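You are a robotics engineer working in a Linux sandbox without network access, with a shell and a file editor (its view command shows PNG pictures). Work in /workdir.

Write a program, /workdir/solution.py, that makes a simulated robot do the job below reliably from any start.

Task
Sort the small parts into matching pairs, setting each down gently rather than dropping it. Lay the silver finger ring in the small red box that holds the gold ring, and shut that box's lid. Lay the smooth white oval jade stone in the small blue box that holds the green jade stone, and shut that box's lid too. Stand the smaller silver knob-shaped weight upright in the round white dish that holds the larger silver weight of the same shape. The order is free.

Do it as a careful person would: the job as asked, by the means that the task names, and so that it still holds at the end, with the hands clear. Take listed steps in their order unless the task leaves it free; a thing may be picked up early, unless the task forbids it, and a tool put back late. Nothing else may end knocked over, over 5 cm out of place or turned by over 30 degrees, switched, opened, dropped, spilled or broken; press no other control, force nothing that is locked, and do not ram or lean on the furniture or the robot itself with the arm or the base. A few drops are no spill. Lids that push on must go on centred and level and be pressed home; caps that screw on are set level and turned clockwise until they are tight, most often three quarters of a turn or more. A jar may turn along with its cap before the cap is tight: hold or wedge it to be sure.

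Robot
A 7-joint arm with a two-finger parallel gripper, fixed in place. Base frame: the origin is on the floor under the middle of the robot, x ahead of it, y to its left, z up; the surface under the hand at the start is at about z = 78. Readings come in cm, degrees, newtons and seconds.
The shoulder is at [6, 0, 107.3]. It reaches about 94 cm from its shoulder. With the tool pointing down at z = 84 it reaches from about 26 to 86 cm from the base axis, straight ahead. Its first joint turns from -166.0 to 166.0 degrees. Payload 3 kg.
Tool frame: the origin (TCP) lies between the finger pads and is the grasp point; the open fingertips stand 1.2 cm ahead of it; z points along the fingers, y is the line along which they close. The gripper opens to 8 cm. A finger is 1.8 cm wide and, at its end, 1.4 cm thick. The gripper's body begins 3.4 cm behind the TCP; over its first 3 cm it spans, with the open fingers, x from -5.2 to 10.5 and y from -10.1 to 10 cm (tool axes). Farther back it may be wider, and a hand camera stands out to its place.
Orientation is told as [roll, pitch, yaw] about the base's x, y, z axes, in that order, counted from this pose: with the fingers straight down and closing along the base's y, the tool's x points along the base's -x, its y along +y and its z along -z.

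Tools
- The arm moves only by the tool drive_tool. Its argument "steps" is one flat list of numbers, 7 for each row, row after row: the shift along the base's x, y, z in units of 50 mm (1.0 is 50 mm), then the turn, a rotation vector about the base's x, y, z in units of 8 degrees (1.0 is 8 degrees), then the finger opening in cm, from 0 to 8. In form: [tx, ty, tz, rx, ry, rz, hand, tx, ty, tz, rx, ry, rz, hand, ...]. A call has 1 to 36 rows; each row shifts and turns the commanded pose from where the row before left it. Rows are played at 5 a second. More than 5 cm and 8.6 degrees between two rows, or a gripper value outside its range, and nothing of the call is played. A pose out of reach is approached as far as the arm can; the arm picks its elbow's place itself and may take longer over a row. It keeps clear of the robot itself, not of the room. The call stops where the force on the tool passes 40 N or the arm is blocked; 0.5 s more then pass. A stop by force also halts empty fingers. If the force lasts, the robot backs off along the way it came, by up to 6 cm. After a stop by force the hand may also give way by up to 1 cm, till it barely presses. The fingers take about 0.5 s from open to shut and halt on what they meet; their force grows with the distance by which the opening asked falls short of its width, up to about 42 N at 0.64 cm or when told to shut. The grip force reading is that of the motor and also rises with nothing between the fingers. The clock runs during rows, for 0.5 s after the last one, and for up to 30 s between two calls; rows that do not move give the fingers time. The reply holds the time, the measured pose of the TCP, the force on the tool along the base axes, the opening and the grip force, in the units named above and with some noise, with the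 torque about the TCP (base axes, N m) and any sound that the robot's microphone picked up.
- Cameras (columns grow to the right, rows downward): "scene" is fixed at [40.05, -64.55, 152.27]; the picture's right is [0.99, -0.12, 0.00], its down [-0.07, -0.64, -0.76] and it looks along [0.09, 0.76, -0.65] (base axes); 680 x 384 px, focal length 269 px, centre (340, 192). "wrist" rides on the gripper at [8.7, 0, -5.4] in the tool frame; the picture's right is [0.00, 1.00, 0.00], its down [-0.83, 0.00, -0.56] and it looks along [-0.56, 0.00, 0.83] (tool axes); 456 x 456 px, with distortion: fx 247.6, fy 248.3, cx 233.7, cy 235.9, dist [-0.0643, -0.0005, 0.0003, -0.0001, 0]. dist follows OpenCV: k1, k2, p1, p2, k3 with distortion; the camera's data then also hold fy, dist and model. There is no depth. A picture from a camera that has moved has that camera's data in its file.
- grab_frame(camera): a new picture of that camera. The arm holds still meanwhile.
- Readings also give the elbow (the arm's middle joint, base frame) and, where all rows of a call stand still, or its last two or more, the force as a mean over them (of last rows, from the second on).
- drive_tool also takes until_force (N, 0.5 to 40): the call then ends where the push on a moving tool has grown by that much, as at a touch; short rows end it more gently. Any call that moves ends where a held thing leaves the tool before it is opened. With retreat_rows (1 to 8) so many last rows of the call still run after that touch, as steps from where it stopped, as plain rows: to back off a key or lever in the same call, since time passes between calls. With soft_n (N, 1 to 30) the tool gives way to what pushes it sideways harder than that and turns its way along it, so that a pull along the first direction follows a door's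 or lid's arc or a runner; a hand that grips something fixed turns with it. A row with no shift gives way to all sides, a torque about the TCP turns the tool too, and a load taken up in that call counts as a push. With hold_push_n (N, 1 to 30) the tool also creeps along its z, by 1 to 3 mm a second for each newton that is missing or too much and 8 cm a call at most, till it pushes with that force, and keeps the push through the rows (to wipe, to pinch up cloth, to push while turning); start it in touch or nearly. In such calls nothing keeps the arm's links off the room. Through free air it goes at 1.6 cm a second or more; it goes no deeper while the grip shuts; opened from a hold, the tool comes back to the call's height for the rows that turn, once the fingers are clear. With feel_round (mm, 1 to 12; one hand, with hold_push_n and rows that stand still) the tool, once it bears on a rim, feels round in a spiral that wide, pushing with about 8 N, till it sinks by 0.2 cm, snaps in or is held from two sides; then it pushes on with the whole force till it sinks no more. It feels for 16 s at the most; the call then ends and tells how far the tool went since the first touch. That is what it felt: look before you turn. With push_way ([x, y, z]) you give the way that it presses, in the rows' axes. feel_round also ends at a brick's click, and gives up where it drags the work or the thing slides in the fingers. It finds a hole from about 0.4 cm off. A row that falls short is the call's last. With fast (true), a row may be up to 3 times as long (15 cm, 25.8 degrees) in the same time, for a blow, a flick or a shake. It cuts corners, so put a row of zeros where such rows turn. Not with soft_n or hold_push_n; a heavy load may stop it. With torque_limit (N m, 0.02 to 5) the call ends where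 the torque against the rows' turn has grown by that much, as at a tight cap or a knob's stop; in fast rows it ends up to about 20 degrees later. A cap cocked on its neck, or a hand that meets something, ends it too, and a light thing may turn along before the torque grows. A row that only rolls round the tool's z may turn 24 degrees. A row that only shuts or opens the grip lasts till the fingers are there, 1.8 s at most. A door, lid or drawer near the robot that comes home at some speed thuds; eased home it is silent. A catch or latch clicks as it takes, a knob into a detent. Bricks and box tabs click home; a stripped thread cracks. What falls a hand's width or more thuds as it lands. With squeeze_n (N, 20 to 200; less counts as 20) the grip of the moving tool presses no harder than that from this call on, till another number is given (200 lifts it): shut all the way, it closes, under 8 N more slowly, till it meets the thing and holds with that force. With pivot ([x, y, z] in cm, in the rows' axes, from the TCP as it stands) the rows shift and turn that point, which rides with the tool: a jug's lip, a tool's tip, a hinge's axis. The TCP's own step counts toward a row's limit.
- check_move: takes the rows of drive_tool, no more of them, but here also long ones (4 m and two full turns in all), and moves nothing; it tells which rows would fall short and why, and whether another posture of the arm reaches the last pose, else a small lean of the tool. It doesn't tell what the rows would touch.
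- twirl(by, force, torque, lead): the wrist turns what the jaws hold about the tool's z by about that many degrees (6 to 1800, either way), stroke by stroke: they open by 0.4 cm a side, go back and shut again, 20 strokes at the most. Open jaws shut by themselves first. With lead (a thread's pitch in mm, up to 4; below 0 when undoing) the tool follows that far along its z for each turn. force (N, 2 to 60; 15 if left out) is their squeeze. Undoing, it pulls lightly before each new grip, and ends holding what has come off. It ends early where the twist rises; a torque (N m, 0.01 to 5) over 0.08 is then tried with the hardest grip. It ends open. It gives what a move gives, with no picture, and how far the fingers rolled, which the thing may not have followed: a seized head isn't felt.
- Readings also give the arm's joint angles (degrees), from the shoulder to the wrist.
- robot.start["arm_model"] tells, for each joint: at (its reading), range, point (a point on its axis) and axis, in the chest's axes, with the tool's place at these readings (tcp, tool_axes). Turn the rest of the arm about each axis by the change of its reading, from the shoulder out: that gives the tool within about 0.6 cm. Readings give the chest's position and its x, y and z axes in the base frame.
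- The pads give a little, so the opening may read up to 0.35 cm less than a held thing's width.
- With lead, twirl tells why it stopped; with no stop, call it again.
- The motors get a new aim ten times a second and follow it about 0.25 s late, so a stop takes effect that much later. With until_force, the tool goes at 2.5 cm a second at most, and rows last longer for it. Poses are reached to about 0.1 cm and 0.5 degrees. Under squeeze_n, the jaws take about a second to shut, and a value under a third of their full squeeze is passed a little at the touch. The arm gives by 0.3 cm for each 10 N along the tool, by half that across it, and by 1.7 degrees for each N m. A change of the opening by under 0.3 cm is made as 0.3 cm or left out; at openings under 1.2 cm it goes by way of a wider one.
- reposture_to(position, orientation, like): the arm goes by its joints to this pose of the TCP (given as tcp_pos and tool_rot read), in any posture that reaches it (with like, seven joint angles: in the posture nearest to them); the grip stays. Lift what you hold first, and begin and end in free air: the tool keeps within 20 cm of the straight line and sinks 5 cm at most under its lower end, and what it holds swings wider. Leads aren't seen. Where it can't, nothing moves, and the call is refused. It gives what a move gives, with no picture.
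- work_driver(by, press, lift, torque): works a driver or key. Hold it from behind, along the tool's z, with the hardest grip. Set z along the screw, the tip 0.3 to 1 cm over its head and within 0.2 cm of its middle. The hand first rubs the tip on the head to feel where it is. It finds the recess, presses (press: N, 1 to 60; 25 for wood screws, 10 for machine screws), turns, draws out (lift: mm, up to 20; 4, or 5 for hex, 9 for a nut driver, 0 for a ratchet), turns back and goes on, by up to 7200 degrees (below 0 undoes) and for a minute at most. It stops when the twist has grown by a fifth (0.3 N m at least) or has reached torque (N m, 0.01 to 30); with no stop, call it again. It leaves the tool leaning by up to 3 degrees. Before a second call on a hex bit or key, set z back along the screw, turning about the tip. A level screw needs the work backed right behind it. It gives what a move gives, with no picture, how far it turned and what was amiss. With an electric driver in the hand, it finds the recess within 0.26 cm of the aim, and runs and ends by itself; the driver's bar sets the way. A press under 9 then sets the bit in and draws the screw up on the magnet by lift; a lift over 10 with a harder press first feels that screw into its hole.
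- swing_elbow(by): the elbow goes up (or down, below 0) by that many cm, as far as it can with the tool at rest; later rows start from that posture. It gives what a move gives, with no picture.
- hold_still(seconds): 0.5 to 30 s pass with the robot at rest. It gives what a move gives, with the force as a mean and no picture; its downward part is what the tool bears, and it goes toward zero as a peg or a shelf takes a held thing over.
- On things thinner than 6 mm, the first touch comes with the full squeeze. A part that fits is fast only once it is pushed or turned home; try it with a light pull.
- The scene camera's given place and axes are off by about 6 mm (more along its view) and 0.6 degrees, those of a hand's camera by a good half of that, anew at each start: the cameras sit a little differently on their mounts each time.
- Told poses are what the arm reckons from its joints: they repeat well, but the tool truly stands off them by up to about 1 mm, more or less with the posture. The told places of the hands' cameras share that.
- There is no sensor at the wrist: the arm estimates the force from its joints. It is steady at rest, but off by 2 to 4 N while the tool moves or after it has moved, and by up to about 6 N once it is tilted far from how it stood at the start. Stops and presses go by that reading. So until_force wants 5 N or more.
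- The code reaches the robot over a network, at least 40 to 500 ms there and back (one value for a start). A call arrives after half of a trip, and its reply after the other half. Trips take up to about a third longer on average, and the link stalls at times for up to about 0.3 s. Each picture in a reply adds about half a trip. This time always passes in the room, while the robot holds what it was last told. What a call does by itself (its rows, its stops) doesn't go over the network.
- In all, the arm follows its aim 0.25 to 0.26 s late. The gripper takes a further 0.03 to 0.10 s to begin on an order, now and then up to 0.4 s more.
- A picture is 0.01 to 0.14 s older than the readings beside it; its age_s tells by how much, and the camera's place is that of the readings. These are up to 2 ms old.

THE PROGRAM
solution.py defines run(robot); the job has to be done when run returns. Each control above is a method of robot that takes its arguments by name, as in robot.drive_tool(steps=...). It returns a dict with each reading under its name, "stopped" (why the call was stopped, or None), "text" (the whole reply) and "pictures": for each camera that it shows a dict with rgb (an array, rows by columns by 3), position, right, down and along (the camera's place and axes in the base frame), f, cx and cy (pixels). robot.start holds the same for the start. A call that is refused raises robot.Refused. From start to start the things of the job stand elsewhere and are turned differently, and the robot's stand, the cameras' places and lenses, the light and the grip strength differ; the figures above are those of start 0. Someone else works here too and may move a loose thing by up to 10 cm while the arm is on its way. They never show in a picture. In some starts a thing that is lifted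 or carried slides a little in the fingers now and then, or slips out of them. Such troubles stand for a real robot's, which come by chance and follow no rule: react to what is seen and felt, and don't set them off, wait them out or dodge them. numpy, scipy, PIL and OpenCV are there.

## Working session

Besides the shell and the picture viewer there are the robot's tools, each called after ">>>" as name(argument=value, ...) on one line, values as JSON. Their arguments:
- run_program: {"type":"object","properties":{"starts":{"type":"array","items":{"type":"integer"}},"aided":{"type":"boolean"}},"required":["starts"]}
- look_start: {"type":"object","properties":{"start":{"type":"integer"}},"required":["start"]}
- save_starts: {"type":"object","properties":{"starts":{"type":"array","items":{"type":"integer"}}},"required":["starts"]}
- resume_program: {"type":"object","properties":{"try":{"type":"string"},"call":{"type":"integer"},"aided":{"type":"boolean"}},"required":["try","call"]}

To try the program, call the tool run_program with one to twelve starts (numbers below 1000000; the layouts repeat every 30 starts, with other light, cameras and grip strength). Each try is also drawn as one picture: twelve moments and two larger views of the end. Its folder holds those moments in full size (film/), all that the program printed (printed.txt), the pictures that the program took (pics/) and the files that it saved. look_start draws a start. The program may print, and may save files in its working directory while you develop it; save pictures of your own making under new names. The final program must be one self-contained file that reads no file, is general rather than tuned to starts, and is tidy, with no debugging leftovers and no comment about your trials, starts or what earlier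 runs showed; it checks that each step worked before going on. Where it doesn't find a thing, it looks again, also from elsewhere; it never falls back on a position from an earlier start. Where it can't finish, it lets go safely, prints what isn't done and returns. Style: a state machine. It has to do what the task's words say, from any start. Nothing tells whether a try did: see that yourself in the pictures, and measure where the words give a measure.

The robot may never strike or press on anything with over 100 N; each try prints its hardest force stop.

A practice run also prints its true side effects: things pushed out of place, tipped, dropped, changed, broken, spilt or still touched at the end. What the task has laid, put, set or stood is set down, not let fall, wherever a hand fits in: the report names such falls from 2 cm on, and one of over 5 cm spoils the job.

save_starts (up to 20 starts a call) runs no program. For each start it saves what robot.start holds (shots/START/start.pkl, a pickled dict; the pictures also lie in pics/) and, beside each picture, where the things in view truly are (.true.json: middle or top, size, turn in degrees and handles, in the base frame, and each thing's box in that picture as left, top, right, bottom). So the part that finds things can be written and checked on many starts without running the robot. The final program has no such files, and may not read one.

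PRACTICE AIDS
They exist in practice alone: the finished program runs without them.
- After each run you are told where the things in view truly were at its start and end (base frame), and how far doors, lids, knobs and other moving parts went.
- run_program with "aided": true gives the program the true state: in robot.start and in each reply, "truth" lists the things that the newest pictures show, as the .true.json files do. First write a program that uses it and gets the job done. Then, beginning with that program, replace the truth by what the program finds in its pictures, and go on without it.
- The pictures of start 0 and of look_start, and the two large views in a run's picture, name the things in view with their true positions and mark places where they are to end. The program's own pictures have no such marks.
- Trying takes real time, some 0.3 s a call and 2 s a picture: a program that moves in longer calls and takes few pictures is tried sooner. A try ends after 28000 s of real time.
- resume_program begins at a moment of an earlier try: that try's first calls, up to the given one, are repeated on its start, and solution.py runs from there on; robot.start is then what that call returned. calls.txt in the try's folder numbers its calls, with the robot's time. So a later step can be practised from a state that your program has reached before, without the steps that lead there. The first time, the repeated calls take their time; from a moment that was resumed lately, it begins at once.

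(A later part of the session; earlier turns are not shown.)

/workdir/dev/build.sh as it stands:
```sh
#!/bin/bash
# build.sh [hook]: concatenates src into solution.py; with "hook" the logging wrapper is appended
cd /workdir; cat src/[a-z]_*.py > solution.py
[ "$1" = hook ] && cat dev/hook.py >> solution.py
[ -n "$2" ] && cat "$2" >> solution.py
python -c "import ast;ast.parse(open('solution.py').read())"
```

```bash
cd /workdir && cat src/g_job.py
```

```text
# ---------------------------------------------------------------- the job

MAX_SETBACKS = 8      # for each pairing
MAX_SLIDES = 4
ROUTINE = 8           # the cost of taking and laying a part with nothing in the way
PAD_GIVE = 0.3        # the opening reads this much less than a held stone's width
SLIDE_PRESS = 0.3     # the tool is aimed this far below its first touch, which makes a few newtons
NEAR_BASE = 33        # the tool's distance from the shoulder while the bench is not yet known


class Sorter:
    """The state machine. Each state is a method that returns the next state, or None at the end."""

    def __init__(self, robot):
        self.arm, self.scene = Arm(robot), Scene()
        self.surveys = 0
        self.job = None              # the pairing at hand
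        self.plan = None             # the one that the hand last set out on
        self.lean = 0                # of the tool when it took the held part ...
        self.turned = 0              # ... and how far that part points off the tool's heading

    def run(self):
        state = self.survey
        while state:
            try:
                state = state()
            except (Setback, ValueError, LookupError, cv2.error) as setback:
                print(f"{state.__name__}: {setback}")
                state = self.after_setback(state)

    def after_setback(self, state):
        if state == self.finish:
            return None
        if self.job is None:
            return self.survey if self.surveys < 2 else self.choose if state == self.survey else self.finish
        self.job.setbacks += 1
        if self.job.setbacks < MAX_SETBACKS + 3:
            return self.recover
        return self.choose if self.arm.load is None and state != self.choose else self.finish

    # ------------------------------------------------------------ states

    def survey(self):
        """Finds the bench, then looks it over from its edge and from above."""
        arm, scene = self.arm, self.scene
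        self.surveys += 1
        self.withdraw()
        bearing, views = np.clip(azimuth(arm.pose), -65, 65), []
        for offset in (-35, 0, 35):
            self.swing_to(bearing + offset)
            views.append(arm.look())
        scene.edge = bench_edge(views)
        self.swing_to(azimuth(self.edge_stations(-22)[0]))
        front = self.look_from(self.edge_stations(-22))
        calibrate(views + front, arm.mount)
        if not all([scene.find(holder, front) for holder in scene.holders]):
            front = self.look_from(self.edge_stations(-66)[::-1])
            for holder in scene.holders:
                scene.find(holder, front)
        scene.note_fixtures(front)
        above = self.look_from_above(23, 0)
        calibrate(views + front + above, arm.mount)
        self.take_stock(front + above)
        scene.note_bare_spots(front + above)
        return self.choose

    def choose(self):
        """Takes up the pairing that is easiest now; shutting a lid often clears the way for another."""
        jobs = [job for job in self.scene.pairings if not job.done and job.setbacks < MAX_SETBACKS]
        if not jobs:
            return self.finish
        self.job = min(jobs, key=lambda job: (not job.inside, self.difficulty(job) + 4 * job.setbacks))
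        if self.job.holder.pose is None or (self.job.part.pose is None and not self.job.inside):
            return self.seek
        return self.shut if self.job.inside else self.reach

    def seek(self):
        """Searches widely round the place where the part was lost, or else the bench from other places each time."""
        job, planner = self.job, self.planner()
        if job.lost_at is None:
            views = self.look_from_above(*((16, 35), (28, -35), (10, 0))[job.setbacks % 3])
        else:
            spots, job.lost_at = job.lost_at[:3] + 13 * heading(np.arange(0, 360, 45)), None
            views = [self.look_at(spot, []) for spot in spots if planner.vantage(spot, []).cost < 20]
        self.take_stock(views)
        for thing in (job.holder, job.part):
            if thing.pose is None:
                raise Setback(f"the {thing.name} is not to be seen")
        return self.choose

    def reach(self):
        plan = self.approach(self.job.part, lambda: self.plan_pick(self.job))
        return self.pick if plan.shift is None else self.slide

    def slide(self):
        """Presses lightly on the part and slides it to where the fingers fit round it."""
        arm, part, plan = self.arm, self.job.part, self.plan
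        self.job.slides += 1
        arm.move(raised(plan.pose, plan.pose[2] + 1.5), pace=1.0)
        if not arm.feel(raised(plan.pose, plan.pose[2] - 0.8), pace=0.15) or arm.pose[2] > plan.pose[2] + 0.5:
            raise Setback(f"the fingertips did not land on the {part.name}")
        pressed = raised(plan.pose, arm.pose[2] - SLIDE_PRESS)
        arm.move(pressed, pressed + [*plan.shift, 0, 0], pace=0.4)
        arm.rise(CRUISE)
        arm.grip(8)
        part.pose[:3] += plan.shift
        return self.reach

    def pick(self):
        arm, job, part, plan = self.arm, self.job, self.job.part, self.plan
        if not self.straddle(part, plan.pose):
            raise Setback(f"the fingers met something beside the {part.name}")
        arm.grip(0)
        if not part.shape.slimmest < arm.width < plan.width + 0.2:
            arm.grip(plan.opening)
            raise Setback(f"the jaws did not close on the {part.name} alone")
        job.inside, job.fell, job.lost_at = False, False, None
        self.lean, self.turned = round(plan.pose[4]), wrapped(part.pose[3] - plan.pose[3])
        arm.load, part.pose = held_points(part, arm.pose, arm.width), None
        arm.rise(CRUISE)
        self.check_load()
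        return self.place

    def place(self):
        arm, job = self.arm, self.job
        if job.part.shape.tilt or self.plan_place(job, arm.load, self.lean).pose is None:
            return self.park
        plan = self.approach(job.holder, lambda: self.plan_place(job, arm.load, self.lean))
        touched = arm.feel(plan.pose - [0, 0, 0 if job.has_lid else 0.7, 0, 0], pace=0.25)
        self.check_load()
        if touched and arm.pose[2] > plan.pose[2] + 1.0:
            raise Setback(f"the {job.part.name} met something above the {job.holder.name}")
        self.let_go()
        return self.verify

    def verify(self):
        """Looks into the holder for the part, and round it if it is not there; one that fell in is laid anew."""
        job, used = self.job, []
        for _ in range(3):
            view = self.look_at(job.holder.pose, used)
            if self.locate(job.holder, view) and self.holds_part(view):
                job.inside = not job.part.shape.tilt
                anew = job.inside and job.fell and self.plan_pick(job).cost < DETOUR
                return self.reach if anew else self.choose
        if job.lost_at is None:
            job.lost_at = job.holder.pose
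        raise Setback(f"the {job.part.name} is not in the {job.holder.name}")

    def shut(self):
        """Pushes the lid over from behind and presses it until the catch clicks."""
        arm, box = self.arm, self.job.holder
        self.job.part.pose = self.job.mate.pose = None
        plan = self.approach(box, lambda: self.planner().lid_push(box))
        path, clicks = lid_path(box, plan.pose), arm.clicks
        if not arm.descend(path[0], pace=0.5):
            raise Setback(f"the fingers met something behind the {box.name}")
        arm.feel(*path[1:], force=10, pace=0.5)
        for force in (14, 22, 30):
            if arm.clicks == clicks and spacing(arm.pose, path[-1]) < 1:
                arm.feel(raised(path[-1], path[-1][2] - 2), force=force, pace=0.1)
        latched = arm.clicks > clicks
        arm.rise(CRUISE)
        arm.grip(8)
        self.locate(box, self.look_at(box.pose, []), box.shapes)
        if box.shape.tilt > 0 or not latched:
            raise Setback(f"the lid of the {box.name} is not home")
        self.job.shut = True
        return self.choose

    def recover(self):
        """Gets clear after a setback and works out what has become of the part."""
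        arm, job, part = self.arm, self.job, self.job.part
        slipped = arm.load is not None and arm.width < part.shape.slimmest
        place = arm.pose if slipped else part.pose
        if slipped:
            arm.load, job.fell = None, place[2] > TABLE + 5
        elif self.plan:
            self.scene.misses.append(self.plan.pose)
        self.plan = None
        arm.rise(CRUISE)
        if arm.load is None and abs(arm.reading["joint angles"][2]) > 60:      # the elbow is stuck out sideways
            self.withdraw()
        if arm.load is not None:
            return self.place if job.setbacks % 2 and job.holder.pose is not None else self.park
        if job.inside or place is None or self.look_around(part, place, 3):
            return self.choose
        job.lost_at = place
        return self.choose if job.holder.pose is None or spacing(place, job.holder.pose) > NEAR else self.verify

    def park(self):
        """Sets the held part down where it is easy to take anew; a fallen weight is stood up on the way."""
        arm, part = self.arm, self.job.part
        plan = self.plan_righting(part.shape, arm.load, self.lean, self.turned)
        if plan.pose is None:
            plan = self.planner().park(arm.load, self.lean, self.turned if part.shape.tilt else None)
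        self.hover(part, plan)
        if arm.feel(raised(plan.pose, plan.pose[2] + 2), force=8, pace=0.5):
            self.scene.bare = self.scene.bare[spacing(self.scene.bare, plan.pose) > 5]
            raise Setback("the hand met something above the bench")
        arm.feel(raised(plan.pose, plan.pose[2] - 0.7), pace=0.25)
        self.let_go()
        self.job.setbacks += 1
        self.look_around(part, plan.pose)
        return self.choose

    def finish(self):
        for job in self.scene.pairings:
            if not job.inside:
                print(f"Not done: the {job.part.name} is not in the {job.holder.name}.")
            elif job.fell:
                print(f"Not done gently: the {job.part.name} fell into the {job.holder.name}, where no hand fits.")
            if job.has_lid and not job.shut:
                print(f"Not done: the {job.holder.name} is not shut.")
        if self.arm.load is not None:
            self.arm.feel(raised(self.arm.pose, TABLE))
            self.let_go()
        self.arm.rise(CRUISE + 4)

    # ------------------------------------------------------------ looking

    def station(self, along, depth, yaw, lean):
        edge = self.scene.edge
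        return tool_pose(placed([along, depth, 21], edge), edge[3] + 90 + yaw, lean)

    def withdraw(self):
        """Brings the tool close to the base, where the room is sure to be free, and the elbow up."""
        arm, bearing = self.arm, min(azimuth(self.arm.pose), POST - 18)
        arm.rise(CRUISE + 6)
        arm.move(np.array([*raised(SHOULDER, arm.pose[2]) + NEAR_BASE * heading(bearing), *arm.pose[3:]]))
        self.swing_to(bearing)

    def swing_to(self, bearing):
        """Goes round the robot's own base."""
        start = azimuth(self.arm.pose)
        for yaw in np.linspace(start, bearing, 2 + int(abs(bearing - start) / 36))[1:]:
            self.arm.reposture(tool_pose(raised(SHOULDER, TABLE + 34) + NEAR_BASE * heading(yaw), yaw, 5))

    def edge_stations(self, first):
        """A row of places over the bench's front edge, where nothing stands."""
        depth = max(0, NEAR_BASE - spacing(self.scene.edge, SHOULDER))
        stations = [self.station(along, depth, 0, 10) for along in np.arange(first, 70.0)]
        return [pose for pose in stations
                if abs(azimuth(pose)) < POST and np.linalg.norm(posture(pose)[0] - SHOULDER) < 66][::11]

    def look_from(self, stations):
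        views = []
        for pose in stations:
            with contextlib.suppress(Setback):
                self.arm.reposture(pose)
                views.append(self.arm.look())
        return views

    def look_from_above(self, depth, yaw):
        """Pictures from a row of places over the stretch of bench that the holders stand on."""
        known = [self.scene.on_bench(holder.pose)[0] for holder in self.scene.holders if holder.pose is not None]
        if not known:
            raise Setback("neither the boxes nor the dish are to be seen")
        self.arm.grip(8)
        views, planner = [], self.planner()
        for index, along in enumerate(span(max(known) + 4, min(known), 11)):
            options = [self.station(along, depth - back, yaw + 25 * (-1) ** index, -15) for back in (0, 5, 10, 15)]
            options = [pose for pose in options if planner.hand_cost(pose[None])[0] < 2]
            if options:
                self.travel(options[0])
                views.append(self.arm.look())
        return views

    def take_stock(self, views):
        """Searches the pictures for whatever is still missing, and takes a close look at each likely part."""
        scene = self.scene

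        def shows_mate(job):
            showing = [] if job.holder.pose is None else nearest_views(job.holder.shape, views, job.holder.pose)
            return any(scene.find_inside(job.mate, job.holder, view) for view in showing)

        for job in scene.pairings:
            if (job.holder.pose is None or not (job.inside or shows_mate(job))) and scene.find(job.holder, views):
                shows_mate(job)
        for part in [job.part for job in scene.pairings if not job.inside and job.part.pose is None]:
            tried = []
            for merit, pose, _ in scene.sightings(part, views, part.looks()):
                if merit < 0.35 or len(tried) == 4 or part.pose is not None:
                    break
                if all(spacing(pose, other) > 5 for other in tried) and self.planner().vantage(pose, []).cost < 20:
                    tried.append(pose)
                    with contextlib.suppress(Setback):
                        self.look_around(part, pose, 3 if merit > 0.8 else 2)

    def look_at(self, point, used):
        plan = self.planner().vantage(point[:3], used)
        if plan.pose is None:
            raise Setback("there is no place to look from")
        if self.arm.load is None:
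            self.arm.rise(CRUISE)
            self.arm.grip(8)
        self.travel(plan.pose)
        view = self.arm.look()
        used.append(view.origin)
        return view

    def look_around(self, thing, point, most=4):
        """Searches for the thing near the point, from two or more sides; True if it is found."""
        thing.pose, used = None, []
        views = [self.look_at(point, used)]
        while thing.pose is None and len(views) < most:
            views.append(self.look_at(point, used))
            any_way = thing in self.scene.parts or len(views) == most
            self.scene.find(thing, views, point, thing.looks() if any_way else None)
        return thing.pose is not None

    def find_mate(self, view):
        """Finds the holder's first occupant, from other sides too if the picture does not show it."""
        job, used = self.job, [view.origin]
        while not self.scene.find_inside(job.mate, job.holder, view) and len(used) < 3:
            view = self.look_at(job.holder.pose, used)

    def holds_part(self, view):
        """Whether the picture shows the part in its holder; the two weights look alike, so both must show."""
        job, scene = self.job, self.scene
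        paired = scene.find_inside(job.mate, job.holder, view)
        if job.has_lid:
            return scene.find_inside(job.part, job.holder, view)
        return paired and scene.find_inside(job.part, job.holder, view.without([job.mate]))

    def locate(self, thing, view, shapes=None):
        """Updates the thing's pose; False if the arm had to go and look for it."""
        if self.scene.refit(thing, [view], shapes):
            return True
        if not self.look_around(thing, thing.pose):
            raise Setback(f"the {thing.name} is gone")
        return False

    # ------------------------------------------------------------ planning and moving

    def planner(self):
        return Planner(self.scene, self.arm.pose)

    def difficulty(self, job):
        if job.inside or job.holder.pose is None or job.part.pose is None:
            return 0 if job.inside else 1000
        return min(self.plan_pick(job).cost, 500) + (0 if job.has_lid else 12)

    def plan_pick(self, job):
        """The best first step in taking the part: a grasp, or a slide that makes a much better one possible."""
        part, here, direct = job.part, job.part.pose, self.plan_grasp(job)
        if job.slides >= MAX_SLIDES or direct.cost <= ROUTINE + part.shape.slide_cost:
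            return direct
        slide = Planner(self.scene, self.arm.pose, without=[part]).slide(part)
        part.pose = here + [*slide.shift, 0]
        slide.cost += part.shape.slide_cost + self.plan_grasp(job).cost
        part.pose = here
        return min(direct, slide)

    def plan_grasp(self, job):
        """The grasp that is best together with the set-down that follows from it."""
        planner, part, best, easiest = self.planner(), job.part, Plan(np.inf, None), np.inf
        for grasp in sorted(planner.grasp(part, lean, grip) for lean in LEANS for grip in part.shape.grips):
            if grasp.pose is not None and (part.shape.tilt or easiest > DETOUR or grasp.cost + easiest - 1 < best.cost):
                load, lean = held_points(part, grasp.pose), round(grasp.pose[4])
                if part.shape.tilt:
                    after = self.plan_righting(part.shape, load, lean, part.pose[3] - grasp.pose[3], planner).cost
                else:
                    after = self.plan_place(job, load, lean, planner).cost
                if after == np.inf:
                    after = DETOUR + planner.park(load, lean).cost
                easiest = min(easiest, after)
                best = min(best, replace(grasp, cost=grasp.cost + after))
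        return best

    def plan_righting(self, shape, load, lean, turned, planner=None):
        """Stands a fallen weight on the bench; let go of up to 20 degrees short of upright, it settles on its foot."""
        planner, swing, plans = planner or self.planner(), righting(shape, turned), [Plan(np.inf, None)]
        for short, cost in ((20, 2), (15, 0)) if swing else ():
            plans.append(planner.park(load, round(lean + swing - np.sign(swing) * short)))
            plans[-1].cost += cost
        return min(plans)

    def plan_place(self, job, load, lean, planner=None):
        """A flat part may be let go of a little tilted; the weight keeps the lean it was taken with."""
        planner = planner or self.planner()
        plans = []
        for other in {lean, 5 * round(lean / 10), 5} if job.has_lid else {lean, lean + int(np.sign(lean)) * 5}:
            plans.append(planner.release(job.holder, load, other, level=not job.has_lid))
            plans[-1].cost += 0.1 * abs(other - lean)
        return min(plans)

    def travel(self, goal):
        if self.arm.pose[2] < CRUISE - 0.5:
            self.arm.rise(CRUISE)
        self.arm.cruise(*self.planner().route(goal, None if self.arm.load is None else self.job.holder))

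    def hover(self, thing, plan):
        if plan.pose is None:
            raise Setback(f"there is no room for the hand at the {thing.name}")
        self.plan = plan
        self.travel(raised(plan.pose, CRUISE))

    def approach(self, thing, make_plan):
        """Brings the tool to just above the planned pose, making sure on the way that the thing has not moved."""
        arm, doubted = self.arm, None
        for _ in range(6):
            self.hover(thing, make_plan())
            view = arm.look()
            if not self.locate(thing, view):
                continue
            if arm.load is not None:
                self.find_mate(view)
            elif thing is self.job.part:
                self.scene.note_surroundings(thing, view)
            plan = make_plan()
            self.hover(thing, plan)
            if arm.load is None:
                arm.grip(plan.opening)
            if arm.feel(raised(plan.pose, min(plan.pose[2] + CLOSE_LOOK, CRUISE)), force=8, pace=0.5):
                raise Setback(f"the hand met something above the {thing.name}")
            found_again = doubted is not None and spacing(doubted, thing.pose) < 0.4
            if found_again or self.scene.still_there(thing, arm.look()):
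                thing.handled = True
                return plan
            doubted = thing.pose
        raise Setback(f"the {thing.name} does not hold still")

    def straddle(self, part, goal):
        """Lowers the open fingers round the part; False if something is in their way."""
        arm = self.arm
        if part.shape.grips[0][1] > 0:
            return arm.descend(goal)
        arm.move(raised(goal, goal[2] + 1.8), pace=1.0)
        arm.feel(raised(goal, goal[2] - 0.8), pace=0.15)        # a flat part: feel for the ground beside it
        ground = arm.pose[2] - tip_depth(goal[4])
        if ground > max(part.pose[2], TABLE + FLOOR) + 0.2:
            return False
        part.pose[2] = min(ground, TABLE + FLOOR)
        arm.move(raised(goal, arm.pose[2] + TIP_GAP))
        return True

    def check_load(self):
        if self.arm.width < self.job.part.shape.slimmest:
            raise Setback(f"the {self.job.part.name} has slipped out")

    def let_go(self):
        self.arm.grip(self.arm.width + 0.7)
        self.arm.load = None
        self.arm.rise(CRUISE)


def held_points(part, tool, opening=0.0):
    """The part's points in the tool frame; an oval stone turns toward the jaws' line as far as their opening tells."""
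    options = [(placed(part.shape.surface, part.pose - [0, 0, 0, turned]) - tool[:3]) @ tool_axes(*tool[3:])
               for turned in span(0, settling(part, tool), 4)]
    points = min(options, key=lambda points: abs(np.ptp(points[:, 1]) - PAD_GIVE - opening))
    return points - [0, (points[:, 1].min() + points[:, 1].max()) / 2, 0]


def run(robot):
    Sorter(robot).run()
```

```bash
cd /workdir && grep -n "^==\|find small\|plan\|inhand\|still\|Not done\|setback" runs/054_start2514/log.txt | cut -c1-150 | awk '/small weight/{f=1} f' | sed -n '20,200p' | grep -v "jade\|ring\|box\|tray" | head -150; cat runs/054_start2514/printed.txt | tail -20 | cut -c1-160
```

```text
151:  plan 0.0 [70.35, 10.89, 87.9, 45.0, 0.0] 0.0
155:  plan 0.0 [70.33, 10.89, 87.9, 45.0, 0.0] 0.0
173:  plan 11.05 [68.97, 12.65, 79.28, -21.56, 0.0] 4.0
177:  plan 11.04 [69.02, 12.6, 79.28, -20.62, 0.0] 4.0
191:  plan 7.25 [41.71, 24.48, 80.6, 166.88, 5.0] 0.0
196:  inhand [-0.03, 0.04, 0.03] tilt 5
199:  plan 6.9 [41.5, 24.46, 80.62, 166.87, 5.0] 0.0
203:  inhand [0.04, 0.03, 0.14] tilt 3
218:  plan 0.01 [31.51, 26.77, 87.9, 166.87, 0.0] 0.0
222:  plan 0.0 [31.51, 26.8, 87.9, 166.88, 0.0] 0.0
241:== reach small weight cpu 154
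242:  plan 1.27 [82.98, -20.18, 80.5, 50.0, 5.0] 3.6
248:  find small weight OK 0.4 tilt 0 [83.09, -20.08, 78.0, 0.0] next - err [-0.01, -0.08, 0.0, 0.0]
249:  plan 1.69 [83.06, -20.12, 80.5, 50.0, 5.0] 3.6
254:  still small weight True 0.4 [-0.03, -0.02]
255:== pick small weight cpu 163
260:== place small weight cpu 163
261:  plan 0.87 [77.96, -8.81, 81.08, 135.0, 5.0] 0.0
267:== recover small weight cpu 164
278:  find small weight OK 0.26 tilt 90 [80.2, -17.15, 78.0, 135.94] next 0.03 err [-0.0, -0.15, 0.1, 135.94]
279:  find small weight OK 0.39 tilt 90 [80.19, -17.15, 78.0, 135.94] next - err [-0.01, -0.15, 0.1, 135.94]
280:== choose small weight cpu 169
281:== reach small weight cpu 171
282:  plan 36.19 [80.22, -17.17, 79.35, 135.94, 5.0] 3.5
288:  find small weight OK 0.32 tilt 90 [80.07, -16.86, 78.0, 139.69] next - err [-0.13, 0.14, 0.1, 139.69]
289:  plan 36.29 [80.14, -16.92, 79.42, 139.69, 10.0] 3.5
295:  still small weight True 0.17 [-0.29, 0.4]
296:== pick small weight cpu 176
303:== place small weight cpu 176
304:== park small weight cpu 176
327:  find small weight OK 0.17 tilt 90 [58.16, 22.37, 78.0, 149.06] next 0.02 err [-0.04, -0.13, 0.1, 149.06]
328:  find small weight OK 0.25 tilt 90 [58.16, 22.37, 78.0, 149.06] next - err [-0.04, -0.13, 0.1, 149.06]
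329:== choose small weight cpu 180
330:== reach small weight cpu 184
331:  plan 13.6 [57.98, 22.48, 79.56, 149.06, -45.0] 3.5
336:  find small weight OK 0.41 tilt 90 [58.28, 22.26, 78.0, 150.94] next - err [0.08, -0.24, 0.1, 150.94]
337:  plan 12.86 [58.09, 22.36, 79.56, 150.94, -45.0] 3.5
343:  still small weight False 0.02 [1.07, -0.47]
344:  plan 12.87 [58.09, 22.36, 79.56, 150.94, -45.0] 3.5
350:  find small weight NO 0.02 tilt 90 [57.58, 23.27, 78.0, 113.44] next - err [4.98, -1.23, 0.4, 113.44]
361:  find small weight OK 0.13 tilt 90 [52.51, 24.39, 78.0, 163.12] next 0.04 err [-0.09, -0.11, 0.4, 163.12]
362:  find small weight OK 0.18 tilt 90 [52.53, 24.39, 78.0, 164.06] next - err [-0.07, -0.11, 0.4, 164.06]
363:  plan 32.78 [52.53, 24.39, 79.28, -15.94, 0.0] 3.5
367:  find small weight OK 0.32 tilt 90 [53.18, 24.46, 78.0, 167.81] next - err [0.58, -0.04, 0.4, 167.81]
368:  plan 32.58 [53.18, 24.46, 79.28, -12.19, 0.0] 3.5
374:  still small weight True 0.17 [0.26, -0.09]
375:== pick small weight cpu 204
382:== place small weight cpu 204
383:== park small weight cpu 204
400:  find small weight OK 0.2 tilt 90 [56.29, 19.83, 78.0, -44.06] next 0.06 err [-0.11, -0.07, 0.4, -44.06]
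401:  find small weight OK 0.31 tilt 90 [56.3, 19.83, 78.0, -44.06] next - err [-0.1, -0.07, 0.4, -44.06]
402:== choose small weight cpu 209
403:== reach small weight cpu 212
404:  plan 16.14 [56.45, 19.68, 79.56, -44.06, -45.0] 3.5
408:  find small weight OK 0.4 tilt 90 [56.15, 19.75, 78.0, -48.75] next - err [-0.25, -0.15, 0.4, -48.75]
409:  plan 13.48 [56.18, 19.71, 79.56, -48.75, -45.0] 3.5
415:  still small weight True 0.31 [0.12, -0.05]
416:== pick small weight cpu 220
423:== place small weight cpu 220
424:== park small weight cpu 220
440:  find small weight OK 0.18 tilt 0 [55.45, 20.16, 78.0, 0.0] next 0.04 err [-0.05, -0.14, 0.0, 0.0]
441:  find small weight OK 0.27 tilt 0 [55.44, 20.15, 78.0, 0.0] next - err [-0.06, -0.15, 0.0, 0.0]
442:== choose small weight cpu 224
443:== reach small weight cpu 228
444:  plan 0.88 [55.49, 20.12, 80.5, 150.0, 5.0] 3.6
448:  find small weight OK 0.32 tilt 0 [55.38, 20.22, 78.0, 0.0] next - err [-0.12, -0.08, 0.0, 0.0]
449:  plan 0.88 [55.43, 20.19, 80.5, 150.0, 5.0] 3.6
455:  still small weight True 0.34 [0.02, -0.01]
456:== pick small weight cpu 236
462:== recover small weight cpu 236
474:  find small weight OK 0.27 tilt 90 [58.84, 34.27, 78.0, 78.75] next 0.05 err [0.04, 0.17, 0.0, 78.75]
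475:  find small weight OK 0.41 tilt 90 [58.84, 34.27, 78.0, 78.75] next - err [0.04, 0.17, 0.0, 78.75]
476:== choose small weight cpu 240
477:== reach small weight cpu 243
478:  plan 12.78 [58.89, 34.48, 79.56, 78.75, -45.0] 3.5
482:  find small weight OK 0.34 tilt 90 [58.75, 33.97, 78.0, 75.0] next - err [-0.05, -0.13, 0.0, 75.0]
483:  plan 12.21 [58.8, 34.18, 79.56, 75.0, -45.0] 3.5
489:  still small weight True 0.15 [0.07, 0.1]
490:== pick small weight cpu 250
497:== place small weight cpu 250
498:== park small weight cpu 250
514:  find small weight OK 0.16 tilt 90 [59.0, 26.87, 78.0, -106.88] next 0.04 err [-0.3, 0.07, 0.1, -106.88]
515:  find small weight OK 0.25 tilt 90 [59.33, 26.8, 78.0, -105.0] next - err [0.03, -0.0, 0.1, -105.0]
516:== choose small weight cpu 255
517:== reach small weight cpu 257
518:  plan 36.93 [59.29, 26.65, 79.42, 75.0, -10.0] 2.2
523:  find small weight OK 0.37 tilt 90 [59.32, 26.85, 78.0, -105.94] next - err [0.02, 0.05, 0.1, -105.94]
524:  plan 36.32 [59.28, 26.7, 79.42, 74.06, -10.0] 2.2
530:  still small weight True 0.3 [0.13, 0.51]
531:== pick small weight cpu 261
538:== place small weight cpu 261
539:== park small weight cpu 261
556:  find small weight OK 0.23 tilt 90 [57.93, 22.37, 78.0, -43.12] next 0.04 err [0.03, -0.03, 0.1, -43.12]
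557:  find small weight OK 0.34 tilt 90 [57.93, 22.37, 78.0, -43.12] next - err [0.03, -0.03, 0.1, -43.12]
558:== choose small weight cpu 266
559:== reach small weight cpu 269
560:  plan 13.38 [58.09, 22.22, 79.56, -43.12, -45.0] 3.5
564:  find small weight OK 0.26 tilt 90 [57.54, 22.06, 78.0, -45.0] next - err [-0.36, -0.34, 0.1, -45.0]
565:  plan 13.07 [57.69, 21.91, 79.56, -45.0, -45.0] 3.5
571:  still small weight True 0.29 [0.26, 0.17]
572:== pick small weight cpu 275
579:== place small weight cpu 275
580:== park small weight cpu 275
598:  find small weight OK 0.18 tilt 0 [57.51, 22.1, 78.0, 0.0] next 0.04 err [0.01, -0.1, 0.0, 0.0]
599:  find small weight OK 0.26 tilt 0 [57.5, 22.1, 78.0, 0.0] next - err [0.0, -0.1, 0.0, 0.0]
600:== choose small weight cpu 279
601:== finish small weight cpu 279
place: test drop
pick: stopped in row 5: the held thing left the tool; the commanded pose is now the measured one
Not done: the small weight is not in the white dish.
```

```bash
cd /workdir && sed -i 's/^MAX_SETBACKS = 8      # for each pairing/MAX_SETBACKS = 14     # for each pairing/' src/g_job.py && dev/build.sh && awk 'length>120' solution.py | wc -l && python -m py_compile solution.py && grep -n "MAX_SETBACKS =" solution.py && grep -n -i "truth\|open(\|pickle\|\.save\|imwrite\|debug" solution.py | head; md5sum solution.py; rm -rf dev/src_055; cp -r src dev/src_055; python - <<'E'
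for n in range(3000,3030): print(n, n%30, end='; ')
E
```

```text
0
1232:MAX_SETBACKS = 14     # for each pairing
fbaf6cf93ad50b5dd18c371ed38d51c5  solution.py
3000 0; 3001 1; 3002 2; 3003 3; 3004 4; 3005 5; 3006 6; 3007 7; 3008 8; 3009 9; 3010 10; 3011 11; 3012 12; 3013 13; 3014 14; 3015 15; 3016 16; 3017 17; 3018 18; 3019 19; 3020 20; 3021 21; 3022 22; 3023 23; 3024 24; 3025 25; 3026 26; 3027 27; 3028 28; 3029 29; 
```

>>> run_program(starts=[3022,3023,3024,3025,3026,3028], aided=false)

```text
start 3022: the program ran to its end; ended at 440 s after 183 calls; force stops 0; side effects: none; picture: runs/055_start3022/film.png
truly, at the start (base frame, cm): ring middle [31.7, 67.0, 78.4], turned 166.0 degrees; stone box middle [9.7, 62.2, 79.3], turned 10.0 degrees; red box lid middle [8.8, 67.4, 84.5], turned to 105.0 degrees (shut 0.0, open 105.0); jade stone middle [20.4, 81.3, 78.9], turned 148.0 degrees; stone box middle [37.0, 59.0, 79.3], turned 0.0 degrees; blue box lid middle [37.0, 64.3, 84.5], turned to 105.0 degrees (shut 0.0, open 105.0); test weight middle [37.4, 69.1, 79.6], turned 109.0 degrees; gel dish top [55.0, 59.0, 78.4], turned 0.0 degrees; jade stone middle [36.0, 59.0, 78.9], turned 0.0 degrees; test weight middle [53.5, 59.0, 80.4], turned 0.0 degrees; desiccant dish middle [55.0, 59.0, 80.0], turned 0.0 degrees; ring middle [8.6, 61.8, 78.8], turned 10.0 degrees; ruby stone middle [31.4, 75.6, 79.0], turned 54.0 degrees; amethyst stone middle [26.5, 75.9, 79.1], turned 7.0 degrees; turquoise stone middle [38.0, 76.2, 78.8], turned 101.0 degrees; reference mirror middle [45.0, 75.0, 79.0], turned 0.0 degrees
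truly, at the end (base frame, cm): stone box middle [9.7, 62.3, 79.3], turned 10.0 degrees; red box lid middle [9.8, 61.8, 81.4], turned to -0.0 degrees (shut 0.0, open 105.0); stone box middle [37.2, 59.1, 79.3], turned 1.0 degrees; blue box lid middle [37.2, 58.6, 81.4], turned to -0.0 degrees (shut 0.0, open 105.0); test weight middle [56.3, 58.8, 80.0], turned 163.0 degrees; gel dish top [55.0, 59.0, 78.4], turned 0.0 degrees; test weight middle [53.5, 59.0, 80.4], turned 0.0 degrees; desiccant dish middle [55.0, 59.0, 80.0], turned 0.0 degrees; diamond tester power button middle [53.0, 75.5, 80.1], slid to -0.0 (shut 0.0, open 0.2); reference mirror middle [45.0, 75.0, 79.0], turned 0.0 degrees; diamond tester middle [58.1, 75.5, 79.0], turned 0.0 degrees; turquoise stone middle [38.0, 76.1, 78.8], turned 101.0 degrees; loupe middle [53.1, 82.3, 78.8], turned 12.0 degrees; ruby stone middle [31.4, 75.6, 79.0], turned 54.0 degrees; sapphire stone middle [37.5, 81.3, 78.9], turned -71.0 degrees; rubber stamp middle [72.5, 76.0, 81.9], turned -17.0 degrees
truly, parts that move: red box lid turns from 0 (shut) to 105 (open) degrees: 105 at the start, -0 to 105 on the way, -0 at the end; blue box lid turns from 0 (shut) to 105 (open) degrees: 105 at the start, -0 to 105 on the way, -0 at the end; zoom knob turns from 0 (shut) to 180 (open) degrees: 0 at the start, 0 to 0 on the way, 0 at the end; focus knob turns from -90 (shut) to 180 (open) degrees: -0.8 at the start, -0.8 to -0.8 on the way, -0.8 at the end; microscope lamp switch turns from -12 (shut) to 12 (open) degrees: -12 at the start, -12 to -12 on the way, -12 at the end; microscope head slides from -6 (shut) to 12 (open) mm: -0 at the start, -0 to -0 on the way, -0 at the end; cabinet plus button slides from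 0 (shut) to 2 (open) mm: -0 at the start, -0 to -0 on the way, -0 at the end; diamond tester power button slides from 0 (shut) to 2 (open) mm: -0 at the start, -0 to -0 on the way, -0 at the end

start 3023: the program ran to its end; ended at 542 s after 209 calls; force stops 0; side effects: none; picture: runs/055_start3023/film.png
truly, at the start (base frame, cm): ring middle [28.8, 58.6, 78.4], turned 17.0 degrees; stone box middle [18.9, 48.2, 79.3], turned -77.0 degrees; red box lid middle [24.1, 49.4, 84.5], turned to 105.0 degrees (shut 0.0, open 105.0); jade stone middle [30.4, 71.3, 78.9], turned 148.0 degrees; stone box middle [47.0, 49.0, 79.3], turned 0.0 degrees; blue box lid middle [47.0, 54.3, 84.5], turned to 105.0 degrees (shut 0.0, open 105.0); test weight middle [72.6, 36.7, 79.6], turned -105.0 degrees; gel dish top [65.0, 49.0, 78.4], turned 0.0 degrees; ring middle [18.4, 49.3, 78.8], turned -77.0 degrees; focus knob middle [-9.8, 58.5, 97.7], turned to -0.8 degrees (shut -90.0, open 180.0); microscope lamp switch middle [-2.8, 54.4, 81.5], turned to -12.0 degrees (shut -12.0, open 12.0); microscope head middle [-11.1, 65.2, 112.2], slid to -0.0 (shut -0.6, open 1.2); gem microscope middle [-8.7, 70.5, 91.1], turned 0.0 degrees; test ticket middle [22.0, 68.5, 78.0], turned 3.0 degrees
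truly, at the end (base frame, cm): stone box middle [18.9, 48.3, 79.3], turned -77.0 degrees; red box lid middle [18.4, 48.2, 81.4], turned to -0.0 degrees (shut 0.0, open 105.0); stone box middle [47.1, 49.1, 79.3], turned 0.0 degrees; blue box lid middle [47.1, 48.6, 81.4], turned to -0.0 degrees (shut 0.0, open 105.0); test weight middle [66.4, 48.9, 80.0], turned -42.0 degrees; gel dish top [65.0, 49.0, 78.4], turned 0.0 degrees; test weight middle [63.5, 49.0, 80.4], turned 0.0 degrees; desiccant dish middle [65.0, 49.0, 80.0], turned 0.0 degrees; diamond tester power button middle [63.0, 65.5, 80.1], slid to -0.0 (shut 0.0, open 0.2); reference mirror middle [55.0, 65.0, 79.0], turned 0.0 degrees; diamond tester middle [68.1, 65.5, 79.0], turned 0.0 degrees; turquoise stone middle [48.0, 66.2, 78.8], turned 101.0 degrees; loupe middle [63.1, 72.3, 78.8], turned 12.0 degrees; ruby stone middle [41.4, 65.6, 79.0], turned 54.0 degrees; sapphire stone middle [47.5, 71.3, 78.9], turned -71.0 degrees; rubber stamp middle [82.5, 66.0, 81.9], turned -17.0 degrees
truly, parts that move: red box lid turns from 0 (shut) to 105 (open) degrees: 105 at the start, -0 to 105 on the way, -0 at the end; blue box lid turns from 0 (shut) to 105 (open) degrees: 105 at the start, -0 to 105 on the way, -0 at the end; focus knob turns from -90 (shut) to 180 (open) degrees: -0.8 at the start, -0.8 to -0.8 on the way, -0.8 at the end; microscope lamp switch turns from -12 (shut) to 12 (open) degrees: -12 at the start, -12 to -12 on the way, -12 at the end; microscope head slides from -6 (shut) to 12 (open) mm: -0 at the start, -0 to -0 on the way, -0 at the end; zoom knob turns from 0 (shut) to 180 (open) degrees: 0 at the start, 0 to 0 on the way, 0 at the end; cabinet plus button slides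 from 0 (shut) to 2 (open) mm: -0 at the start, -0 to -0 on the way, -0 at the end; cabinet minus button slides from 0 (shut) to 2 (open) mm: -0 at the start, -0 to -0 on the way, -0 at the end

start 3024: the program ran to its end; ended at 611 s after 238 calls; force stops 0; side effects: none; picture: runs/055_start3024/film.png
truly, at the start (base frame, cm): ring middle [69.2, 12.7, 78.4], turned 70.0 degrees; stone box middle [39.8, 25.0, 79.3], turned 77.0 degrees; red box lid middle [34.6, 26.2, 84.5], turned to 105.0 degrees (shut 0.0, open 105.0); jade stone middle [68.4, 32.5, 78.9], turned 103.0 degrees; stone box middle [64.3, 4.9, 79.3], turned -45.0 degrees; blue box lid middle [68.1, 8.7, 84.5], turned to 105.0 degrees (shut 0.0, open 105.0); ring middle [39.7, 23.7, 78.8], turned 77.0 degrees; jade stone middle [63.6, 5.7, 78.9], turned -45.0 degrees; amethyst stone middle [68.9, 24.4, 79.1], turned -38.0 degrees; ruby stone middle [72.1, 20.7, 79.0], turned 9.0 degrees; test ticket middle [60.5, 36.4, 78.0], turned -42.0 degrees; sorting tray middle [72.5, 24.4, 78.6], turned -45.0 degrees; citrine stone middle [71.7, 28.4, 79.0], turned 150.0 degrees; test weight middle [76.0, -6.7, 80.4], turned -45.0 degrees; turquoise stone middle [77.2, 16.4, 78.8], turned 56.0 degrees
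truly, at the end (base frame, cm): stone box middle [40.1, 24.9, 79.3], turned 77.0 degrees; red box lid middle [40.6, 24.8, 81.4], turned to -0.0 degrees (shut 0.0, open 105.0); stone box middle [64.5, 4.9, 79.3], turned -45.0 degrees; blue box lid middle [64.2, 4.5, 81.4], turned to -0.0 degrees (shut 0.0, open 105.0); test weight middle [76.9, -9.2, 80.0], turned -10.0 degrees; gel dish top [77.1, -7.8, 78.4], turned -45.0 degrees; test weight middle [76.0, -6.7, 80.4], turned -45.0 degrees; desiccant dish middle [77.1, -7.8, 80.0], turned -45.0 degrees; diamond tester power button middle [87.3, 5.3, 80.1], slid to -0.0 (shut 0.0, open 0.2); reference mirror middle [81.3, 10.6, 79.0], turned -45.0 degrees; diamond tester middle [90.9, 1.7, 79.0], turned -45.0 degrees; turquoise stone middle [77.2, 16.4, 78.8], turned 56.0 degrees; loupe middle [92.2, 10.1, 78.8], turned -33.0 degrees; sapphire stone middle [80.5, 20.4, 78.9], turned -116.0 degrees; ruby stone middle [72.1, 20.7, 79.0], turned 9.0 degrees; rubber stamp middle [101.5, -8.1, 81.9], turned -62.0 degrees
truly, parts that move: red box lid turns from 0 (shut) to 105 (open) degrees: 105 at the start, -0 to 105 on the way, -0 at the end; blue box lid turns from 0 (shut) to 105 (open) degrees: 105 at the start, -0 to 105 on the way, -0 at the end; microscope head slides from -6 (shut) to 12 (open) mm: -0 at the start, -0 to -0 on the way, -0 at the end; microscope lamp switch turns from -12 (shut) to 12 (open) degrees: -12 at the start, -12 to -12 on the way, -12 at the end; zoom knob turns from 0 (shut) to 180 (open) degrees: 0 at the start, 0 to 0 on the way, 0 at the end; focus knob turns from -90 (shut) to 180 (open) degrees: -0.8 at the start, -0.8 to -0.8 on the way, -0.8 at the end; cabinet plus button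 slides from 0 (shut) to 2 (open) mm: -0 at the start, -0 to -0 on the way, -0 at the end; cabinet minus button slides from 0 (shut) to 2 (open) mm: -0 at the start, -0 to -0 on the way, -0 at the end
pick: stopped in row 6: the held thing left the tool; the commanded pose is now the measured one
place: stopped in row 6: the held thing left the tool; the commanded pose is now the measured one

start 3025: the program ran to its end; ended at 658 s after 275 calls; force stops 0; side effects: none; picture: runs/055_start3025/film.png
truly, at the start (base frame, cm): ring middle [15.7, 58.1, 78.4], turned -62.0 degrees; stone box middle [8.9, 47.7, 79.3], turned 69.0 degrees; red box lid middle [4.0, 49.6, 84.5], turned to 105.0 degrees (shut 0.0, open 105.0); jade stone middle [20.4, 71.3, 78.9], turned 148.0 degrees; stone box middle [37.0, 49.0, 79.3], turned 0.0 degrees; blue box lid middle [37.0, 54.3, 84.5], turned to 105.0 degrees (shut 0.0, open 105.0); test weight middle [54.2, 36.8, 79.6], turned -64.0 degrees; gel dish top [55.0, 49.0, 78.4], turned 0.0 degrees; jade stone middle [36.0, 49.0, 78.9], turned 0.0 degrees; test weight middle [53.5, 49.0, 80.4], turned 0.0 degrees; desiccant dish middle [55.0, 49.0, 80.0], turned 0.0 degrees; ruby stone middle [31.4, 65.6, 79.0], turned 54.0 degrees; turquoise stone middle [38.0, 66.2, 78.8], turned 101.0 degrees; amethyst stone middle [26.5, 65.9, 79.1], turned 7.0 degrees; reference mirror middle [45.0, 65.0, 79.0], turned 0.0 degrees; sorting tray middle [29.0, 68.5, 78.6], turned 0.0 degrees
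truly, at the end (base frame, cm): stone box middle [8.9, 47.7, 79.3], turned 69.0 degrees; red box lid middle [9.4, 47.5, 81.4], turned to -0.0 degrees (shut 0.0, open 105.0); stone box middle [37.1, 49.1, 79.3], turned 0.0 degrees; blue box lid middle [37.1, 48.6, 81.4], turned to -0.0 degrees (shut 0.0, open 105.0); test weight middle [56.1, 49.4, 80.0], turned -55.0 degrees; gel dish top [54.8, 49.3, 78.4], turned 3.0 degrees; test weight middle [53.3, 49.2, 80.4], turned 3.0 degrees; desiccant dish middle [54.8, 49.3, 80.0], turned 3.0 degrees; diamond tester power button middle [53.0, 65.5, 80.1], slid to -0.0 (shut 0.0, open 0.2); reference mirror middle [45.0, 65.0, 79.0], turned 0.0 degrees; diamond tester middle [58.1, 65.5, 79.0], turned 0.0 degrees; turquoise stone middle [38.0, 66.1, 78.8], turned 101.0 degrees; loupe middle [53.1, 72.3, 78.8], turned 12.0 degrees; ruby stone middle [31.4, 65.6, 79.0], turned 54.0 degrees; sapphire stone middle [37.5, 71.3, 78.9], turned -71.0 degrees; rubber stamp middle [72.5, 66.0, 81.9], turned -17.0 degrees
truly, parts that move: red box lid turns from 0 (shut) to 105 (open) degrees: 105 at the start, -0 to 105 on the way, -0 at the end; blue box lid turns from 0 (shut) to 105 (open) degrees: 105 at the start, -0 to 105 on the way, -0 at the end; zoom knob turns from 0 (shut) to 180 (open) degrees: 0 at the start, 0 to 0 on the way, 0 at the end; focus knob turns from -90 (shut) to 180 (open) degrees: -0.8 at the start, -0.8 to -0.8 on the way, -0.8 at the end; microscope lamp switch turns from -12 (shut) to 12 (open) degrees: -12 at the start, -12 to -12 on the way, -12 at the end; microscope head slides from -6 (shut) to 12 (open) mm: -0 at the start, -0 to -0 on the way, -0 at the end; diamond tester power button slides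 from 0 (shut) to 2 (open) mm: -0 at the start, -0 to -0 on the way, -0 at the end; tare button slides from 0 (shut) to 2 (open) mm: -0 at the start, -0 to -0 on the way, -0 at the end
place: stopped in row 6: the held thing left the tool; the commanded pose is now the measured one

start 3026: the program ran to its end; ended at 484 s after 191 calls; force stops 0; side effects: none; picture: runs/055_start3026/film.png
truly, at the start (base frame, cm): ring middle [48.9, 54.8, 78.4], turned -88.0 degrees; stone box middle [25.4, 48.8, 79.3], turned 141.0 degrees; red box lid middle [22.1, 44.7, 84.5], turned to 105.0 degrees (shut 0.0, open 105.0); jade stone middle [25.4, 76.3, 78.9], turned 148.0 degrees; stone box middle [42.0, 54.0, 79.3], turned 0.0 degrees; blue box lid middle [42.0, 59.3, 84.5], turned to 105.0 degrees (shut 0.0, open 105.0); test weight middle [49.4, 63.9, 79.6], turned -22.0 degrees; gel dish top [60.0, 54.0, 78.4], turned 0.0 degrees; jade stone middle [41.0, 54.0, 78.9], turned 0.0 degrees; ring middle [26.5, 48.2, 78.8], turned 141.0 degrees; test weight middle [58.5, 54.0, 80.4], turned 0.0 degrees; desiccant dish middle [60.0, 54.0, 80.0], turned 0.0 degrees
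truly, at the end (base frame, cm): stone box middle [25.4, 48.8, 79.3], turned 141.0 degrees; red box lid middle [25.7, 49.2, 81.4], turned to -0.0 degrees (shut 0.0, open 105.0); stone box middle [42.1, 54.1, 79.3], turned 0.0 degrees; blue box lid middle [42.1, 53.6, 81.4], turned to -0.0 degrees (shut 0.0, open 105.0); gel dish top [60.0, 54.0, 78.4], turned 0.0 degrees; amethyst stone middle [31.5, 70.9, 79.1], turned 7.0 degrees; test ticket middle [17.0, 73.5, 78.0], turned 3.0 degrees; ruby stone middle [36.4, 70.6, 79.0], turned 54.0 degrees; microscope lamp switch middle [-7.8, 59.4, 81.5], turned to -12.0 degrees (shut -12.0, open 12.0); sorting tray middle [34.0, 73.5, 78.6], turned 0.0 degrees; citrine stone middle [30.7, 75.8, 79.0], turned -165.0 degrees; turquoise stone middle [43.0, 71.2, 78.8], turned 101.0 degrees; quartz stone middle [37.4, 75.7, 79.0], turned -118.0 degrees; test weight middle [58.5, 54.0, 80.4], turned 0.0 degrees; sapphire stone middle [42.5, 76.3, 78.9], turned -71.0 degrees; reference mirror middle [50.0, 70.0, 79.0], turned 0.0 degrees
truly, parts that move: red box lid turns from 0 (shut) to 105 (open) degrees: 105 at the start, -0 to 105 on the way, -0 at the end; blue box lid turns from 0 (shut) to 105 (open) degrees: 105 at the start, -0 to 105 on the way, -0 at the end; focus knob turns from -90 (shut) to 180 (open) degrees: -0.8 at the start, -0.8 to -0.8 on the way, -0.8 at the end; microscope lamp switch turns from -12 (shut) to 12 (open) degrees: -12 at the start, -12 to -12 on the way, -12 at the end; microscope head slides from -6 (shut) to 12 (open) mm: -0 at the start, -0 to -0 on the way, -0 at the end; cabinet plus button slides from 0 (shut) to 2 (open) mm: -0 at the start, -0 to -0 on the way, -0 at the end; cabinet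 minus button slides from 0 (shut) to 2 (open) mm: -0 at the start, -0 to -0 on the way, -0 at the end; cabinet drying button slides from 0 (shut) to 2 (open) mm: -0 at the start, -0 to -0 on the way, -0 at the end

start 3028: the program ran to its end; ended at 435 s after 189 calls; force stops 0; side effects: none; picture: runs/055_start3028/film.png
truly, at the start (base frame, cm): ring middle [56.9, 52.2, 78.4], turned 143.0 degrees; stone box middle [9.2, 56.1, 79.3], turned -25.0 degrees; red box lid middle [11.5, 60.9, 84.5], turned to 105.0 degrees (shut 0.0, open 105.0); jade stone middle [30.4, 76.3, 78.9], turned 148.0 degrees; stone box middle [47.0, 54.0, 79.3], turned 0.0 degrees; blue box lid middle [47.0, 59.3, 84.5], turned to 105.0 degrees (shut 0.0, open 105.0); test weight middle [57.7, 59.6, 79.6], turned -122.0 degrees; gel dish top [65.0, 54.0, 78.4], turned 0.0 degrees
truly, at the end (base frame, cm): stone box middle [9.2, 56.2, 79.3], turned -25.0 degrees; red box lid middle [9.0, 55.7, 81.4], turned to -0.0 degrees (shut 0.0, open 105.0); stone box middle [47.0, 54.0, 79.3], turned 0.0 degrees; blue box lid middle [47.0, 53.5, 81.4], turned to -0.0 degrees (shut 0.0, open 105.0); test weight middle [66.1, 53.9, 80.0], turned -108.0 degrees; gel dish top [65.0, 54.0, 78.4], turned 0.0 degrees; microscope lamp switch middle [-2.8, 59.4, 81.5], turned to -12.0 degrees (shut -12.0, open 12.0); focus knob middle [-9.8, 63.5, 97.7], turned to -0.8 degrees (shut -90.0, open 180.0); test ticket middle [22.0, 73.5, 78.0], turned 3.0 degrees; gem microscope middle [-8.7, 75.5, 91.1], turned 0.0 degrees; amethyst stone middle [36.5, 71.0, 79.1], turned 7.0 degrees; citrine stone middle [35.7, 75.8, 79.0], turned -165.0 degrees; paper cup middle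 [5.7, 88.8, 81.5], turned 0.0 degrees; sorting tray middle [39.0, 73.5, 78.6], turned 0.0 degrees; ruby stone middle [41.4, 70.6, 79.0], turned 54.0 degrees; quartz stone middle [42.4, 75.7, 79.0], turned -118.0 degrees
truly, parts that move: red box lid turns from 0 (shut) to 105 (open) degrees: 105 at the start, -0 to 105 on the way, -0 at the end; blue box lid turns from 0 (shut) to 105 (open) degrees: 105 at the start, -0 to 105 on the way, -0 at the end; focus knob turns from -90 (shut) to 180 (open) degrees: -0.8 at the start, -0.8 to -0.8 on the way, -0.8 at the end; microscope lamp switch turns from -12 (shut) to 12 (open) degrees: -12 at the start, -12 to -12 on the way, -12 at the end; cabinet plus button slides from 0 (shut) to 2 (open) mm: -0 at the start, -0 to -0 on the way, -0 at the end; cabinet minus button slides from 0 (shut) to 2 (open) mm: -0 at the start, -0 to -0 on the way, -0 at the end; cabinet drying button slides from 0 (shut) to 2 (open) mm: -0 at the start, -0 to -0 on the way, -0 at the end; diamond tester power button slides from 0 (shut) to 2 (open) mm: -0 at the start, -0 to -0 on the way, -0 at the end
```

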